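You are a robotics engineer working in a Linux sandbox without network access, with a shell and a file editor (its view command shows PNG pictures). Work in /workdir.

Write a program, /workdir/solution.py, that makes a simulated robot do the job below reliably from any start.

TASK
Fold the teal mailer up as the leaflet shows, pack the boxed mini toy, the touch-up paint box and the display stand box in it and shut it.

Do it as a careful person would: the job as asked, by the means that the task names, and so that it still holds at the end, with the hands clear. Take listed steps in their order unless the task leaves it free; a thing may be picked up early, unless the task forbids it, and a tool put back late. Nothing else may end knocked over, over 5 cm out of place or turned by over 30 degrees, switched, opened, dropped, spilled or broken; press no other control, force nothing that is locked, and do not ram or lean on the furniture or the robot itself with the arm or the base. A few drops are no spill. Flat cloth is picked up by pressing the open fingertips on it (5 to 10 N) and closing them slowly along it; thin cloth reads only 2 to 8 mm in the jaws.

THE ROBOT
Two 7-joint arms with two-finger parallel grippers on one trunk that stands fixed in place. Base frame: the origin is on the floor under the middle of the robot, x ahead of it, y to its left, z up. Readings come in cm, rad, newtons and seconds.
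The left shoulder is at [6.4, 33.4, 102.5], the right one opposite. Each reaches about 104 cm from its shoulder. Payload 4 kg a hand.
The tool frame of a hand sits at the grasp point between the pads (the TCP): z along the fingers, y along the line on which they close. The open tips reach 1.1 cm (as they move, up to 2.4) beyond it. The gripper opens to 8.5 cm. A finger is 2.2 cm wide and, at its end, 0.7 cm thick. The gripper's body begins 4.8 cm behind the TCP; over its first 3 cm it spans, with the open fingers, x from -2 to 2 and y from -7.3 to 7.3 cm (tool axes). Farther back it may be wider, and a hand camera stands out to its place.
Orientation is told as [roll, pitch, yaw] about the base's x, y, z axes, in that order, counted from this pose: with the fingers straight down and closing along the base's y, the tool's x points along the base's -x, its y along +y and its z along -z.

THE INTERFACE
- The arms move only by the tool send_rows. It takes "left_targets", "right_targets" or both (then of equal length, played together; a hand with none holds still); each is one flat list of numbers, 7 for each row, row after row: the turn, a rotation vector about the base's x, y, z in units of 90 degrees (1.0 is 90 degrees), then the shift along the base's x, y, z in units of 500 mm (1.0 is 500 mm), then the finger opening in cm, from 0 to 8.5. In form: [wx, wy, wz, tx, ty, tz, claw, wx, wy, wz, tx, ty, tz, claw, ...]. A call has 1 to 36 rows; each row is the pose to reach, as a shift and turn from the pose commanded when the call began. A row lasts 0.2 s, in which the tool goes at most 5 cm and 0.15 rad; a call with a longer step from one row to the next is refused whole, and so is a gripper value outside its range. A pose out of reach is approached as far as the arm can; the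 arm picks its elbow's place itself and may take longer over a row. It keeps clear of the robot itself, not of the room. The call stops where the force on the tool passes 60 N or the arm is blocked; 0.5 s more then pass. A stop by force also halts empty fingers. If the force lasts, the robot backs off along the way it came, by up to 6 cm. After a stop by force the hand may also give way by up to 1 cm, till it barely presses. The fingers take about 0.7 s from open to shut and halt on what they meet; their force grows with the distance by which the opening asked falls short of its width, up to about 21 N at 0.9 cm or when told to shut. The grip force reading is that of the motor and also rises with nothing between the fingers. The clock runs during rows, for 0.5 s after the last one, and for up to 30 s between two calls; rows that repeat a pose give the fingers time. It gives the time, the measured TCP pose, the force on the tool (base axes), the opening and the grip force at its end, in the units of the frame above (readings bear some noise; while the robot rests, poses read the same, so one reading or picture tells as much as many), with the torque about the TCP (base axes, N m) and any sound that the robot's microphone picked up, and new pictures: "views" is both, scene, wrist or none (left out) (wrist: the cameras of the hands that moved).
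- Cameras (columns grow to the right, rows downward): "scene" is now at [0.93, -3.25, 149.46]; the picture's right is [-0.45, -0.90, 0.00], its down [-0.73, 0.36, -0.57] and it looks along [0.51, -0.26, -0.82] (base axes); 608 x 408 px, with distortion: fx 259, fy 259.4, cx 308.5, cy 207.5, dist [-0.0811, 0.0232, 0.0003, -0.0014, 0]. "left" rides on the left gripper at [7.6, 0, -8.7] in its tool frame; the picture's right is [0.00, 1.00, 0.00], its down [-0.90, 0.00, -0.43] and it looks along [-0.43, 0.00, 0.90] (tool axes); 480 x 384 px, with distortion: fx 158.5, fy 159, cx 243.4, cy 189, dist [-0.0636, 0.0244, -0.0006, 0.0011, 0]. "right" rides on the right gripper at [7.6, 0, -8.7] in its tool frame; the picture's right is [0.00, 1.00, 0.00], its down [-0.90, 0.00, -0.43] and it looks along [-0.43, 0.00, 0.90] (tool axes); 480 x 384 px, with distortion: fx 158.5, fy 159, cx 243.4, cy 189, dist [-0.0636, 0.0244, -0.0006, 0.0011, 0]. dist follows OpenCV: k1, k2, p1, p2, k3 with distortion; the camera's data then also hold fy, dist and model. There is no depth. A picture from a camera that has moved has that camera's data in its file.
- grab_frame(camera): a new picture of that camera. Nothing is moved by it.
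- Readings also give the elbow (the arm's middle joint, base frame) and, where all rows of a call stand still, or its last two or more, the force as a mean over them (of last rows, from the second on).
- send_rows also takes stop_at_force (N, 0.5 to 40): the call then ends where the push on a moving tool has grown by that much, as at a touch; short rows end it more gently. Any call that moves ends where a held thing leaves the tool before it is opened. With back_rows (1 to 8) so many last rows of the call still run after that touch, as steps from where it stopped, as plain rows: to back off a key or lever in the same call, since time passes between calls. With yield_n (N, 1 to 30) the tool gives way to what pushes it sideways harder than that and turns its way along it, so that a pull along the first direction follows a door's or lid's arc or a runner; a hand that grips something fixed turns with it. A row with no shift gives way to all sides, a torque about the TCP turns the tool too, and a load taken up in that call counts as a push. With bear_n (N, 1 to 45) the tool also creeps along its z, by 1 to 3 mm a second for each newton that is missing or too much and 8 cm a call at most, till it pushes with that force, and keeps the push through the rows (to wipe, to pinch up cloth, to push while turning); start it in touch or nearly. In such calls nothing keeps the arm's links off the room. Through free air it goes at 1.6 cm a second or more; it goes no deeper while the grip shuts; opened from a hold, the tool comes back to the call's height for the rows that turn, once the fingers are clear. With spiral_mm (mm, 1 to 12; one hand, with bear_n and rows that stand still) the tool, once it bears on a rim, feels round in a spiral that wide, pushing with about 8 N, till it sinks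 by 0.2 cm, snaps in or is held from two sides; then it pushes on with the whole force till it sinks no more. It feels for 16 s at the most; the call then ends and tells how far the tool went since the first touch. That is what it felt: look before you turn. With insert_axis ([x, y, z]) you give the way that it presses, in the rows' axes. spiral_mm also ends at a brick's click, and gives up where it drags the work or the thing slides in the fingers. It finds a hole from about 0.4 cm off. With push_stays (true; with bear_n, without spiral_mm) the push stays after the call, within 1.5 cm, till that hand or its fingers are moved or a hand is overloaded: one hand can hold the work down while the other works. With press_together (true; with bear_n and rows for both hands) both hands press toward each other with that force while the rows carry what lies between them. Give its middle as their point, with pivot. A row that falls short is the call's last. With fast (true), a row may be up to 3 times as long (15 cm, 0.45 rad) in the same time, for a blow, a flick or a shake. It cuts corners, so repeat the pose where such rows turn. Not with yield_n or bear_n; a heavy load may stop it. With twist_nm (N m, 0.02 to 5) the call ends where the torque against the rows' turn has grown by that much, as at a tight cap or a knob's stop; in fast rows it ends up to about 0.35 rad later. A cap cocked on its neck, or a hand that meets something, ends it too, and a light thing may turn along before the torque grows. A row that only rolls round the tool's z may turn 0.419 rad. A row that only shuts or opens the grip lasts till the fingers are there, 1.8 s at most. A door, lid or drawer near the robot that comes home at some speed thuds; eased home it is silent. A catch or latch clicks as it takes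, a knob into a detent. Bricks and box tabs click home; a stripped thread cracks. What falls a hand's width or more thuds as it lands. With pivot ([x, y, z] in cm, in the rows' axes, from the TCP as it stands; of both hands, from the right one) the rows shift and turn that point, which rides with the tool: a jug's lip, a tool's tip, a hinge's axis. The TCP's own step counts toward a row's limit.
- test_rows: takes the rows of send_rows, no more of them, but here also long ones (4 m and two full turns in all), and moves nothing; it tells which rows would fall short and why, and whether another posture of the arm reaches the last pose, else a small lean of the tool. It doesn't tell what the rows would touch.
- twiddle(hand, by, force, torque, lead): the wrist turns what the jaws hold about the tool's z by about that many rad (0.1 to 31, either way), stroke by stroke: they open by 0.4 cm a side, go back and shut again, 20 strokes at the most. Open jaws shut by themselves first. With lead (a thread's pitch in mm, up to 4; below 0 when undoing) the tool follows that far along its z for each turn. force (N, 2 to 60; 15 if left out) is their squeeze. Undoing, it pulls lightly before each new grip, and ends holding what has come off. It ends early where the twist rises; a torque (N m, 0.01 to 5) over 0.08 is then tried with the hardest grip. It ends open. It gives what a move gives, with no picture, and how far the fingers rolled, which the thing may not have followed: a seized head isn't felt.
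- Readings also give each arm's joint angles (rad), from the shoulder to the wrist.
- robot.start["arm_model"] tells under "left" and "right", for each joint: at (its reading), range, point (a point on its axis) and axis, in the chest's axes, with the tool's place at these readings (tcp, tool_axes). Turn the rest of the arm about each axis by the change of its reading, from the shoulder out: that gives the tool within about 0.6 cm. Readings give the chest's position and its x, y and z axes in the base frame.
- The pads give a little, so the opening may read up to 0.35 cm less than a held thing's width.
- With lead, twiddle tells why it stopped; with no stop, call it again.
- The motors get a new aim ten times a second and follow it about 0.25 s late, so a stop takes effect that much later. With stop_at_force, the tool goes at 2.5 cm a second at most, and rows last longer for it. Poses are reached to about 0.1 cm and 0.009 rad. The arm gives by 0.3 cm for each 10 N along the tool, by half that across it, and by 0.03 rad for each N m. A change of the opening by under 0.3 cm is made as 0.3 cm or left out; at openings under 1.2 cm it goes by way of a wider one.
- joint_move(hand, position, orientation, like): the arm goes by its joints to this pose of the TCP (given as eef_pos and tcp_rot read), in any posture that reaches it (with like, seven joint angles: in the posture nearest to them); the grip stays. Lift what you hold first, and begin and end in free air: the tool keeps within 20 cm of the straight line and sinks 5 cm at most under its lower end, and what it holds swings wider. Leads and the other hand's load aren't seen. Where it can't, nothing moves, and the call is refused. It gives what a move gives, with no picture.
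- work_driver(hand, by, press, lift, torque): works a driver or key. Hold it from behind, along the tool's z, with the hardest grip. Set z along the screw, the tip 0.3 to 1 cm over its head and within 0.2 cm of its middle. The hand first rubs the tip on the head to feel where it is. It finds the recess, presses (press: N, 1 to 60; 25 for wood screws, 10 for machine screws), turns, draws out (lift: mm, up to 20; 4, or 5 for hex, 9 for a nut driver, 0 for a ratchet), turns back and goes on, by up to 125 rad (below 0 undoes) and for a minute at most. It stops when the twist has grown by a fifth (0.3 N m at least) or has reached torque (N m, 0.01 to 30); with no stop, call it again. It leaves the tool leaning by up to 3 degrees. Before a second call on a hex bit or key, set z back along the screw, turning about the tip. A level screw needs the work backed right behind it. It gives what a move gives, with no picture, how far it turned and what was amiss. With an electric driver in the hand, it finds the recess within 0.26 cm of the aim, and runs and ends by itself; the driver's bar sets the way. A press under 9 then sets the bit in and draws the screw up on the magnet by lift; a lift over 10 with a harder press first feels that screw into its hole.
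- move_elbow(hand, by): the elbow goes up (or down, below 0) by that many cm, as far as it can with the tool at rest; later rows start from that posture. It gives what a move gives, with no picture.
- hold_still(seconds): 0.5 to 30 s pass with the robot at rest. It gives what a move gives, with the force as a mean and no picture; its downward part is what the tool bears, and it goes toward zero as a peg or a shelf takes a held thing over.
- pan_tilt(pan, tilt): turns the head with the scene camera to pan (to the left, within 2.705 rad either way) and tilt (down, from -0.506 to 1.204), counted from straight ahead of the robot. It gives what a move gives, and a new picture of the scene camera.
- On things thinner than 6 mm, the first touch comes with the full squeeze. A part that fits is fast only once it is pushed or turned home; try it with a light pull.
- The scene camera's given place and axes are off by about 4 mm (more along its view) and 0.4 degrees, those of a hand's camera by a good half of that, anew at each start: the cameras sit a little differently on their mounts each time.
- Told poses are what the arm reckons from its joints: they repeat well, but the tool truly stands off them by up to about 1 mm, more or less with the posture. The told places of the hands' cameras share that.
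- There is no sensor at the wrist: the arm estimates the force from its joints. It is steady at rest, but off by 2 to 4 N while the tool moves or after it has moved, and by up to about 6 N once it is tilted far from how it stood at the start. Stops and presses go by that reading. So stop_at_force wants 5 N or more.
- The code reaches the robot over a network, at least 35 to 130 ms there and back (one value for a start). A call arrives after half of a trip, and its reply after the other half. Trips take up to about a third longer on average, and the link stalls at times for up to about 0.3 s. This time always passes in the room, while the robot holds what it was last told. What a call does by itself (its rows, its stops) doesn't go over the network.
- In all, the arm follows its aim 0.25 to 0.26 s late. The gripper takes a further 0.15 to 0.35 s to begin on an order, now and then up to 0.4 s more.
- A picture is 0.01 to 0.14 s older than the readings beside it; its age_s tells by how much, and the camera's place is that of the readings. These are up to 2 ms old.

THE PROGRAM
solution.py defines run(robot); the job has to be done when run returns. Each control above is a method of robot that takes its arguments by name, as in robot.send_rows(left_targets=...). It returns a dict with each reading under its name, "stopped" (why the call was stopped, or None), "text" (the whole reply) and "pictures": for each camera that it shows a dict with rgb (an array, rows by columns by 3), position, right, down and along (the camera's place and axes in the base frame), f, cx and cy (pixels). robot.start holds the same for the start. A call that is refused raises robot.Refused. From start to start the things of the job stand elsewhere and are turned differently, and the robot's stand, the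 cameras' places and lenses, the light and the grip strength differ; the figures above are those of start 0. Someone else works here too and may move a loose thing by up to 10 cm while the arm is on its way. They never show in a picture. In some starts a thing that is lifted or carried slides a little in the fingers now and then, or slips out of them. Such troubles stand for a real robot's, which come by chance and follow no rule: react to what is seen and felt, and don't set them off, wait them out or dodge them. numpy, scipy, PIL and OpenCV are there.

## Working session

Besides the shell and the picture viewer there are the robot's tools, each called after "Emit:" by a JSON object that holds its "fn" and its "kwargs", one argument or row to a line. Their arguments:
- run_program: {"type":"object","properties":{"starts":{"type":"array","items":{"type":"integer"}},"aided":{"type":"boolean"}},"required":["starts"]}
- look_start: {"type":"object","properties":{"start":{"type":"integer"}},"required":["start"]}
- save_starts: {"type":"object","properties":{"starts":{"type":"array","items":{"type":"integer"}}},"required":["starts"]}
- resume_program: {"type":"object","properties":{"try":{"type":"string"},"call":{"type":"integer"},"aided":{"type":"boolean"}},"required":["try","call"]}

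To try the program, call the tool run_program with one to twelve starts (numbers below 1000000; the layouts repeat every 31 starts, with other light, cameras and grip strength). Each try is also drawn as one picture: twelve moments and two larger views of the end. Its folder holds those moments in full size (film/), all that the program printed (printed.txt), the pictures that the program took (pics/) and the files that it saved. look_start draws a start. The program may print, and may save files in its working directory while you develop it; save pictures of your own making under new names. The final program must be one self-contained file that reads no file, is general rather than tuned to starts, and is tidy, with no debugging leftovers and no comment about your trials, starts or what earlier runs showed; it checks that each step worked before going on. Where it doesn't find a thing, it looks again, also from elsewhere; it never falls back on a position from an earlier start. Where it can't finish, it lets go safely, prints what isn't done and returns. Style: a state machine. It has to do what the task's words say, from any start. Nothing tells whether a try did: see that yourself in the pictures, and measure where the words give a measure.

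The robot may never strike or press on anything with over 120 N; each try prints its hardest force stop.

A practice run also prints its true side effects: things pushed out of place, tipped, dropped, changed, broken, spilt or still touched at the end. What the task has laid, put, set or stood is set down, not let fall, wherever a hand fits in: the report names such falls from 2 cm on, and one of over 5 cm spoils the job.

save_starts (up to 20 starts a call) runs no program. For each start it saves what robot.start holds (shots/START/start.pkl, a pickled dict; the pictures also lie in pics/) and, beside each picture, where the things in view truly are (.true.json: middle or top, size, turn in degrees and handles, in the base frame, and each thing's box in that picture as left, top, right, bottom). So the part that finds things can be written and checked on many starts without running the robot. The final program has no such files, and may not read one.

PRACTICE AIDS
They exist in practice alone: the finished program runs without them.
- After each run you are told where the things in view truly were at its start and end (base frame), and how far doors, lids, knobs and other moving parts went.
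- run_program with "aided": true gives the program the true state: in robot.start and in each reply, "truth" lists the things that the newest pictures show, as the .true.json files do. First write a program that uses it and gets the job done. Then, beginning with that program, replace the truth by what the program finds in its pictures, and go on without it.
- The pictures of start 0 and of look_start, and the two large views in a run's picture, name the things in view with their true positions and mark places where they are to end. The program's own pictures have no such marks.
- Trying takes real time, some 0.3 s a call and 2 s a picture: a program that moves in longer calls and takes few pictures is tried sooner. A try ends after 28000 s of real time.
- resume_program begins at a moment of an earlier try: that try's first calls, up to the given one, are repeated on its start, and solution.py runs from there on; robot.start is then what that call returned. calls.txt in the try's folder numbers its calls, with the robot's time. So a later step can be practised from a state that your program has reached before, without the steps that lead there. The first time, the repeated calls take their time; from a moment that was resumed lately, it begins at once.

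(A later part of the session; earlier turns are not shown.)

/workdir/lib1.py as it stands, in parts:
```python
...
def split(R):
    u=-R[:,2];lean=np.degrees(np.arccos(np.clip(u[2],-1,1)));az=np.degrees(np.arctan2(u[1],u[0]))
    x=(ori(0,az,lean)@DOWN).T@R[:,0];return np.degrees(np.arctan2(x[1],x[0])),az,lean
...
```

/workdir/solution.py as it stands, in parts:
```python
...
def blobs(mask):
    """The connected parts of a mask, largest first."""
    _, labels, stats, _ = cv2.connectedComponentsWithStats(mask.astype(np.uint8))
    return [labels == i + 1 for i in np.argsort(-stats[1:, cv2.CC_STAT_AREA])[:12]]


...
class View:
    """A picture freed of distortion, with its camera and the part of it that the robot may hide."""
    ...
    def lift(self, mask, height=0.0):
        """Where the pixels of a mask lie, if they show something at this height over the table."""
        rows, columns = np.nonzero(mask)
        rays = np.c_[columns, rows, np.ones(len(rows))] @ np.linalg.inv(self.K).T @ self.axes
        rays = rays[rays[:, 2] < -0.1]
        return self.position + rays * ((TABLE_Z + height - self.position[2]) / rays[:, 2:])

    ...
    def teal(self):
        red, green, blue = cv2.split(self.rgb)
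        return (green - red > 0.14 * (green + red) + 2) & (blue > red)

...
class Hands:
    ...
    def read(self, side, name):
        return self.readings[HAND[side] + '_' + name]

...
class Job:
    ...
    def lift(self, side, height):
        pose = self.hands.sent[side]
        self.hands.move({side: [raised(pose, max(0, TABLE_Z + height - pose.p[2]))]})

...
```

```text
truly, at the start (base frame, cm): teal mailer middle [53.0, 2.7, 74.1], turned -53.0 degrees; boxed mini toy middle [57.9, 32.9, 75.3], turned -51.0 degrees; teal mailer inside top [53.3, 3.0, 74.3], turned -53.0 degrees; touch-up paint box middle [93.3, -11.2, 74.9], turned -63.0 degrees; display stand box middle [82.4, -12.4, 74.8], turned 28.0 degrees; teal mailer right front ear middle [52.8, -12.2, 74.1], turned to -0.0 degrees (shut 90.0, open 0.0); teal mailer left back ear middle [53.2, 17.6, 74.1], turned to 0.0 degrees (shut 90.0, open 0.0); teal mailer left inner wall middle [41.2, 18.1, 74.1], turned to 0.0 degrees (shut 90.0, open 0.0); teal mailer left wall top middle [43.3, 15.4, 74.1], turned to 0.0 degrees (shut 90.0, open 0.0); teal mailer left outer wall middle [45.4, 12.6, 74.1], turned to 0.0 degrees (shut 90.0, open 0.0); teal mailer left lid wing middle [61.3, 22.3, 74.1], turned to 0.0 degrees (shut 90.0, open 0.0); teal mailer right wall top middle [62.7, -10.0, 74.1], turned to 0.0 degrees (shut 90.0, open 0.0); teal mailer right inner wall middle [64.8, -12.7, 74.1], turned to 0.0 degrees (shut 90.0, open 0.0); teal mailer right outer wall middle [60.6, -7.2, 74.1], turned to 0.0 degrees (shut 90.0, open 0.0); teal mailer front wall middle [45.6, -2.9, 74.1], turned to 0.0 degrees (shut 90.0, open 0.0); teal mailer left front ear middle [38.6, 6.5, 74.1], turned to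 -0.0 degrees (shut 90.0, open 0.0)
truly, at the end (base frame, cm): teal mailer left wall top middle [50.4, 9.7, 80.4], turned to 93.7 degrees (shut 90.0, open 0.0); teal mailer right wall top middle [56.1, -7.4, 80.4], turned to 93.1 degrees (shut 90.0, open 0.0); teal mailer left outer wall middle [50.3, 10.0, 77.3], turned to 89.6 degrees (shut 90.0, open 0.0); teal mailer left lid wing middle [50.7, 9.0, 77.9], turned to 89.4 degrees (shut 90.0, open 0.0); teal mailer left inner wall middle [50.5, 9.4, 77.3], turned to 85.7 degrees (shut 90.0, open 0.0); teal mailer right outer wall middle [56.2, -7.7, 77.3], turned to 89.6 degrees (shut 90.0, open 0.0); teal mailer right lid wing middle [55.9, -6.6, 77.9], turned to 89.0 degrees (shut 90.0, open 0.0); teal mailer right inner wall middle [56.0, -7.0, 77.3], turned to 86.2 degrees (shut 90.0, open 0.0); teal mailer front wall middle [47.4, -0.8, 77.3], turned to 89.2 degrees (shut 90.0, open 0.0); teal mailer lid middle [53.3, 1.2, 80.2], turned to 91.0 degrees (shut 90.0, open 0.0); teal mailer back wall middle [59.0, 3.1, 77.3], turned to 91.2 degrees (shut 90.0, open 0.0); mailer leaflet middle [90.8, 24.4, 88.2], turned -47.0 degrees
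truly, parts that move: teal mailer right front ear turns from 90 (shut) to 0 (open) degrees: -0 at the start, -21.2 to 146.3 on the way, 89.5 at the end; teal mailer left back ear turns from 90 (shut) to 0 (open) degrees: 0 at the start, -68.3 to 143.4 on the way, 89.5 at the end; teal mailer left inner wall turns from 90 (shut) to 0 (open) degrees: 0 at the start, 0 to 100.7 on the way, 85.7 at the end; teal mailer left wall top turns from 90 (shut) to 0 (open) degrees: 0 at the start, -0.6 to 97.6 on the way, 93.7 at the end; teal mailer left outer wall turns from 90 (shut) to 0 (open) degrees: 0 at the start, 0 to 90.4 on the way, 89.6 at the end; teal mailer left lid wing turns from 90 (shut) to 0 (open) degrees: 0 at the start, 0 to 152.1 on the way, 89.4 at the end; teal mailer right wall top turns from 90 (shut) to 0 (open) degrees: 0 at the start, -0.5 to 97.5 on the way, 93.1 at the end; teal mailer right inner wall turns from 90 (shut) to 0 (open) degrees: 0 at the start, 0 to 106 on the way, 86.2 at the end
side walls: a hand fell short of its goal
pack: the boxed mini toy is not where it seemed to be
The mailer is folded, packed and shut.

start 266: the program ran to its end; ended at 934 s after 463 calls; force stops 0; side effects: none; picture: runs/083_start266/film.png
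truly, at the start (base frame, cm): teal mailer middle [58.9, -0.2, 74.1], turned -26.0 degrees; boxed mini toy middle [48.3, 26.0, 75.3], turned 23.0 degrees; teal mailer inside top [59.1, 0.1, 74.3], turned -26.0 degrees; touch-up paint box middle [85.6, 6.9, 74.9], turned -122.0 degrees; display stand box middle [82.0, 0.5, 74.8], turned -121.0 degrees; teal mailer left lid wing middle [57.4, 21.0, 74.1], turned to 0.0 degrees (shut 90.0, open 0.0); teal mailer left back ear middle [52.3, 13.1, 74.1], turned to 0.0 degrees (shut 90.0, open 0.0); teal mailer left wall top middle [44.5, 6.7, 74.1], turned to 0.0 degrees (shut 90.0, open 0.0); teal mailer left inner wall middle [41.4, 8.1, 74.1], turned to 0.0 degrees (shut 90.0, open 0.0); teal mailer left outer wall middle [47.7, 5.2, 74.1], turned to 0.0 degrees (shut 90.0, open 0.0); teal mailer lid middle [66.9, 16.4, 74.1], turned to -0.0 degrees (shut 90.0, open 0.0); teal mailer front wall middle [54.9, -8.6, 74.1], turned to 0.0 degrees (shut 90.0, open 0.0); teal mailer back wall middle [63.0, 8.2, 74.1], turned to -0.0 degrees (shut 90.0, open 0.0); teal mailer right front ear middle [65.6, -13.6, 74.1], turned to -0.0 degrees (shut 90.0, open 0.0); teal mailer tuck flap middle [70.7, 24.3, 74.1], turned to -0.0 degrees (shut 90.0, open 0.0); teal mailer left front ear middle [44.4, -3.4, 74.1], turned to -0.0 degrees (shut 90.0, open 0.0)
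truly, at the end (base frame, cm): teal mailer right wall top middle [55.3, 0.7, 80.4], turned to 93.3 degrees (shut 90.0, open 0.0); teal mailer left wall top middle [55.3, 18.7, 80.4], turned to 93.2 degrees (shut 90.0, open 0.0); teal mailer right outer wall middle [55.3, 0.4, 77.3], turned to 89.6 degrees (shut 90.0, open 0.0); teal mailer right lid wing middle [55.4, 1.5, 77.9], turned to 90.1 degrees (shut 90.0, open 0.0); teal mailer right inner wall middle [55.3, 1.1, 77.3], turned to 86.1 degrees (shut 90.0, open 0.0); teal mailer left outer wall middle [55.3, 19.1, 77.3], turned to 89.6 degrees (shut 90.0, open 0.0); teal mailer left lid wing middle [55.4, 17.9, 77.9], turned to 89.0 degrees (shut 90.0, open 0.0); teal mailer left inner wall middle [55.3, 18.3, 77.3], turned to 86.2 degrees (shut 90.0, open 0.0); teal mailer lid middle [55.4, 9.7, 80.2], turned to 91.2 degrees (shut 90.0, open 0.0); teal mailer front wall middle [49.1, 9.7, 77.3], turned to 89.3 degrees (shut 90.0, open 0.0); teal mailer tuck flap middle [49.4, 9.7, 77.2], turned to 88.4 degrees (shut 90.0, open 0.0); teal mailer back wall middle [61.4, 9.7, 77.3], turned to 91.0 degrees (shut 90.0, open 0.0); mailer leaflet middle [89.8, 32.9, 88.2], turned -44.0 degrees
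truly, parts that move: teal mailer left lid wing turns from 90 (shut) to 0 (open) degrees: 0 at the start, 0 to 151.5 on the way, 89 at the end; teal mailer left back ear turns from 90 (shut) to 0 (open) degrees: 0 at the start, -68.3 to 143.8 on the way, 89.6 at the end; teal mailer left wall top turns from 90 (shut) to 0 (open) degrees: 0 at the start, -0.6 to 94.1 on the way, 93.2 at the end; teal mailer left inner wall turns from 90 (shut) to 0 (open) degrees: 0 at the start, 0 to 107.2 on the way, 86.2 at the end; teal mailer left outer wall turns from 90 (shut) to 0 (open) degrees: 0 at the start, 0 to 90.4 on the way, 89.6 at the end; teal mailer lid turns from 90 (shut) to 0 (open) degrees: -0 at the start, -5.3 to 91.2 on the way, 91.2 at the end; teal mailer front wall turns from 90 (shut) to 0 (open) degrees: 0 at the start, 0 to 144.7 on the way, 89.3 at the end; teal mailer back wall turns from 90 (shut) to 0 (open) degrees: -0 at the start, -0 to 159.3 on the way, 91 at the end
The mailer is folded, packed and shut.

start 273: the program ran to its end; ended at 919 s after 449 calls; force stops 0; side effects: none; picture: runs/083_start273/film.png
truly, at the start (base frame, cm): teal mailer middle [56.3, -13.0, 74.1], turned -40.0 degrees; boxed mini toy middle [58.5, 27.8, 75.3], turned 58.0 degrees; teal mailer inside top [56.6, -12.7, 74.3], turned -40.0 degrees; touch-up paint box middle [87.6, -15.2, 74.9], turned 39.0 degrees; display stand box middle [86.2, -6.5, 74.8], turned 138.0 degrees; teal mailer front wall middle [50.3, -20.1, 74.1], turned to 0.0 degrees (shut 90.0, open 0.0); teal mailer right front ear middle [59.4, -27.6, 74.1], turned to -0.0 degrees (shut 90.0, open 0.0); teal mailer left front ear middle [41.4, -12.4, 74.1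], turned to -0.0 degrees (shut 90.0, open 0.0); teal mailer right outer wall middle [65.9, -21.1, 74.1], turned to 0.0 degrees (shut 90.0, open 0.0); teal mailer left outer wall middle [46.8, -4.9, 74.1], turned to 0.0 degrees (shut 90.0, open 0.0); teal mailer right wall top middle [68.5, -23.3, 74.1], turned to 0.0 degrees (shut 90.0, open 0.0); teal mailer left lid wing middle [60.2, 8.0, 74.1], turned to 0.0 degrees (shut 90.0, open 0.0); teal mailer left wall top middle [44.1, -2.7, 74.1], turned to 0.0 degrees (shut 90.0, open 0.0); teal mailer right inner wall middle [71.2, -25.5, 74.1], turned to 0.0 degrees (shut 90.0, open 0.0); teal mailer back wall middle [62.3, -5.9, 74.1], turned to -0.0 degrees (shut 90.0, open 0.0); teal mailer left back ear middle [53.3, 1.6, 74.1], turned to 0.0 degrees (shut 90.0, open 0.0)
truly, at the end (base frame, cm): teal mailer left wall top middle [50.3, 3.5, 80.4], turned to 93.4 degrees (shut 90.0, open 0.0); teal mailer right wall top middle [55.6, -13.7, 80.4], turned to 93.2 degrees (shut 90.0, open 0.0); teal mailer left outer wall middle [50.2, 3.8, 77.3], turned to 89.6 degrees (shut 90.0, open 0.0); teal mailer left lid wing middle [50.5, 2.7, 77.9], turned to 89.7 degrees (shut 90.0, open 0.0); teal mailer left inner wall middle [50.4, 3.1, 77.3], turned to 85.9 degrees (shut 90.0, open 0.0); teal mailer right outer wall middle [55.7, -14.0, 77.3], turned to 89.6 degrees (shut 90.0, open 0.0); teal mailer right lid wing middle [55.4, -13.0, 77.9], turned to 89.0 degrees (shut 90.0, open 0.0); teal mailer right inner wall middle [55.5, -13.4, 77.3], turned to 86.1 degrees (shut 90.0, open 0.0); teal mailer front wall middle [47.0, -7.0, 77.3], turned to 89.2 degrees (shut 90.0, open 0.0); teal mailer lid middle [53.0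, -5.1, 80.2], turned to 91.0 degrees (shut 90.0, open 0.0); teal mailer back wall middle [58.8, -3.3, 77.3], turned to 91.2 degrees (shut 90.0, open 0.0); mailer leaflet middle [86.0, 21.5, 88.2], turned -45.0 degrees
truly, parts that move: teal mailer front wall turns from 90 (shut) to 0 (open) degrees: 0 at the start, 0 to 145.1 on the way, 89.2 at the end; teal mailer right front ear turns from 90 (shut) to 0 (open) degrees: -0 at the start, -24.2 to 150.3 on the way, 89.5 at the end; teal mailer left front ear turns from 90 (shut) to 0 (open) degrees: -0 at the start, -24.2 to 147.2 on the way, 89.5 at the end; teal mailer right outer wall turns from 90 (shut) to 0 (open) degrees: 0 at the start, 0 to 90 on the way, 89.6 at the end; teal mailer left outer wall turns from 90 (shut) to 0 (open) degrees: 0 at the start, 0 to 90.4 on the way, 89.6 at the end; teal mailer right wall top turns from 90 (shut) to 0 (open) degrees: 0 at the start, -0.5 to 94.5 on the way, 93.2 at the end; teal mailer left lid wing turns from 90 (shut) to 0 (open) degrees: 0 at the start, 0 to 152.6 on the way, 89.7 at the end; teal mailer left wall top turns from 90 (shut) to 0 (open) degrees: 0 at the start, -0.5 to 94.2 on the way, 93.4 at the end
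The mailer is folded, packed and shut.
```

```bash
cd /workdir; cmp solution.py runs/083_start205/solution.py && echo "solution.py is the one that ran"; cat > tmp/vfy.py <<'E'
import os,sys,json,glob
os.chdir('/workdir');import numpy as np
exec(open('solution.py').read())
from PIL import Image,ImageDraw
def load(d,name):
    p=json.load(open(f'{d}/pics/{name}.json'));p['rgb']=np.array(Image.open(f'{d}/pics/{name}.png').convert('RGB'));return p
rows=[]
for d in sorted(glob.glob(f'runs/{sys.argv[1]}_*')):
    N=sorted((f[:-4] for f in os.listdir(d+'/pics') if f.endswith('.png')),key=lambda f:int(f.split('_')[0]))
    looks=[N[i:i+3] for i in range(len(N)-2) if [n.split('_')[1] for n in N[i:i+3]]==['scene','right','left']]
    def crop(name,cam):
        p=load(d,name);v=View(p,[],cam);b=blobs(v.teal())
        P=[v.lift(x,4).mean(axis=0) for x in b[:3]]
        r,c=np.nonzero(b[0]);cy,cx=int(r.mean()),int(c.mean());h=60 if cam=='scene' else 75
        im=Image.fromarray(v.rgb.astype(np.uint8)).crop((cx-h,cy-h,cx+h,cy+h)).resize((230,230),Image.LANCZOS)
        ImageDraw.Draw(im).text((2,2),d[-3:]+' '+name,fill=(255,255,255));return np.array(im)
    rows.append(np.hstack([crop(looks[-5][0],'scene'),crop(looks[-3][0],'scene'),crop(looks[-1][0],'scene'),crop(looks[-1][1],'right')]))
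Image.fromarray(np.hstack([np.vstack(rows[:6]),np.vstack(rows[6:])])).save('v.png')
E
OMP_NUM_THREADS=1 python3 tmp/vfy.py 083
```

```text
solution.py is the one that ran
```

View /workdir/v.png

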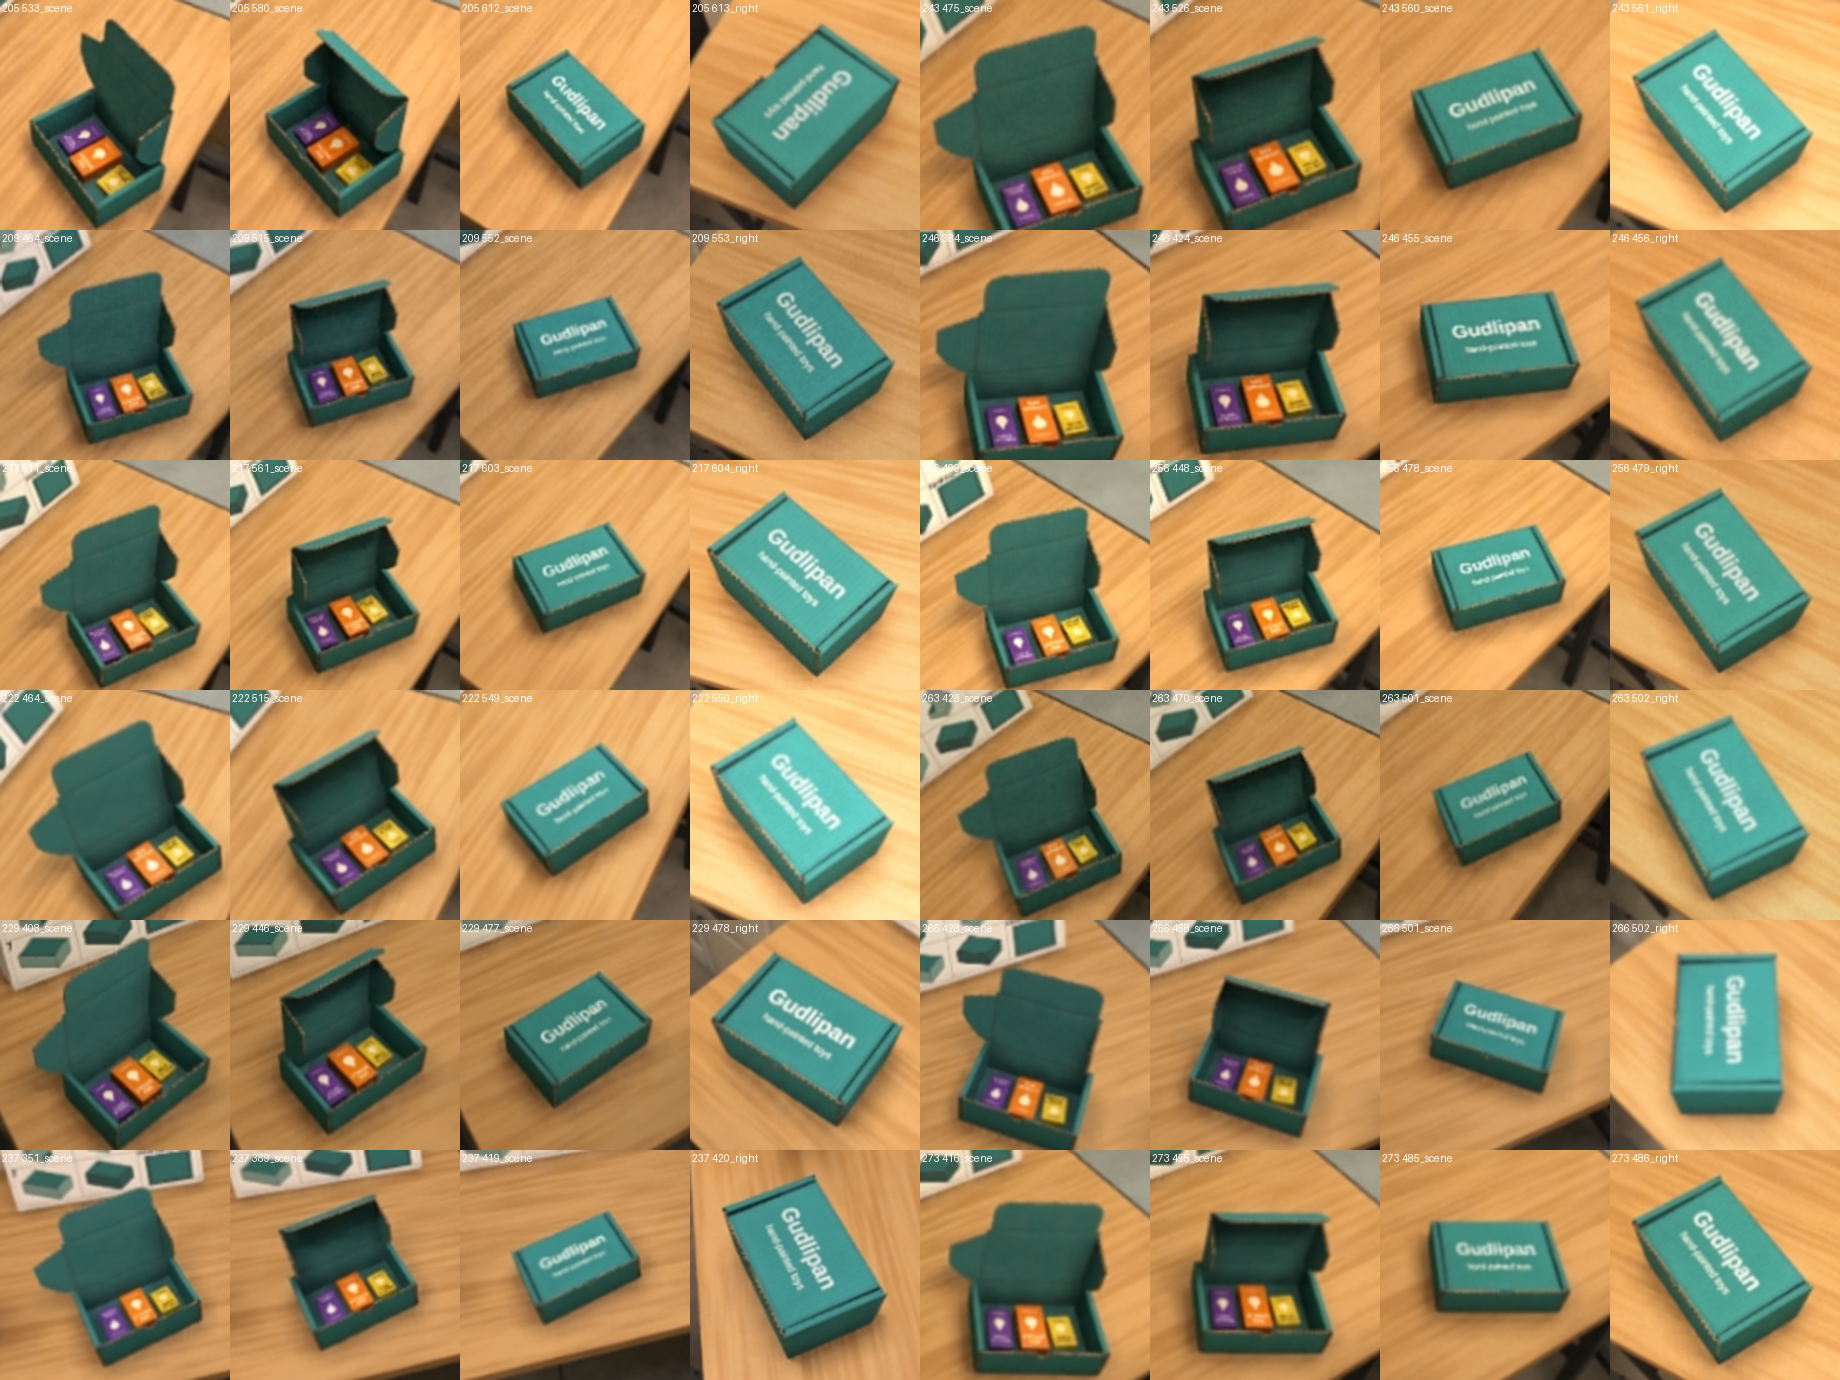

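```bash
cd /workdir && ls -l solution.py final.py && cmp solution.py final.py && echo same_as_final && python3 -c "import ast;ast.parse(open('solution.py').read());print('parses')" && wc -l solution.py && grep -nE "open\(|pickle|truth|imwrite|\.save\(|np\.load" solution.py | head -20; grep -nE "^(import|from) " solution.py; ls -dt */ | head -20
```

```text
-rw-r--r-- 1 agent agent 111871 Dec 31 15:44 final.py
-rw-r--r-- 1 agent agent 111871 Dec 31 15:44 solution.py
same_as_final
parses
2246 solution.py
7:import re
8:from collections import Counter, namedtuple
9:from contextlib import suppress
10:from functools import partial
11:from itertools import product
13:import cv2
14:import numpy as np
15:from scipy.optimize import least_squares, minimize
16:from scipy.spatial.transform import Rotation
tmp/
runs/
shots/
src/
pics/
start0/
```

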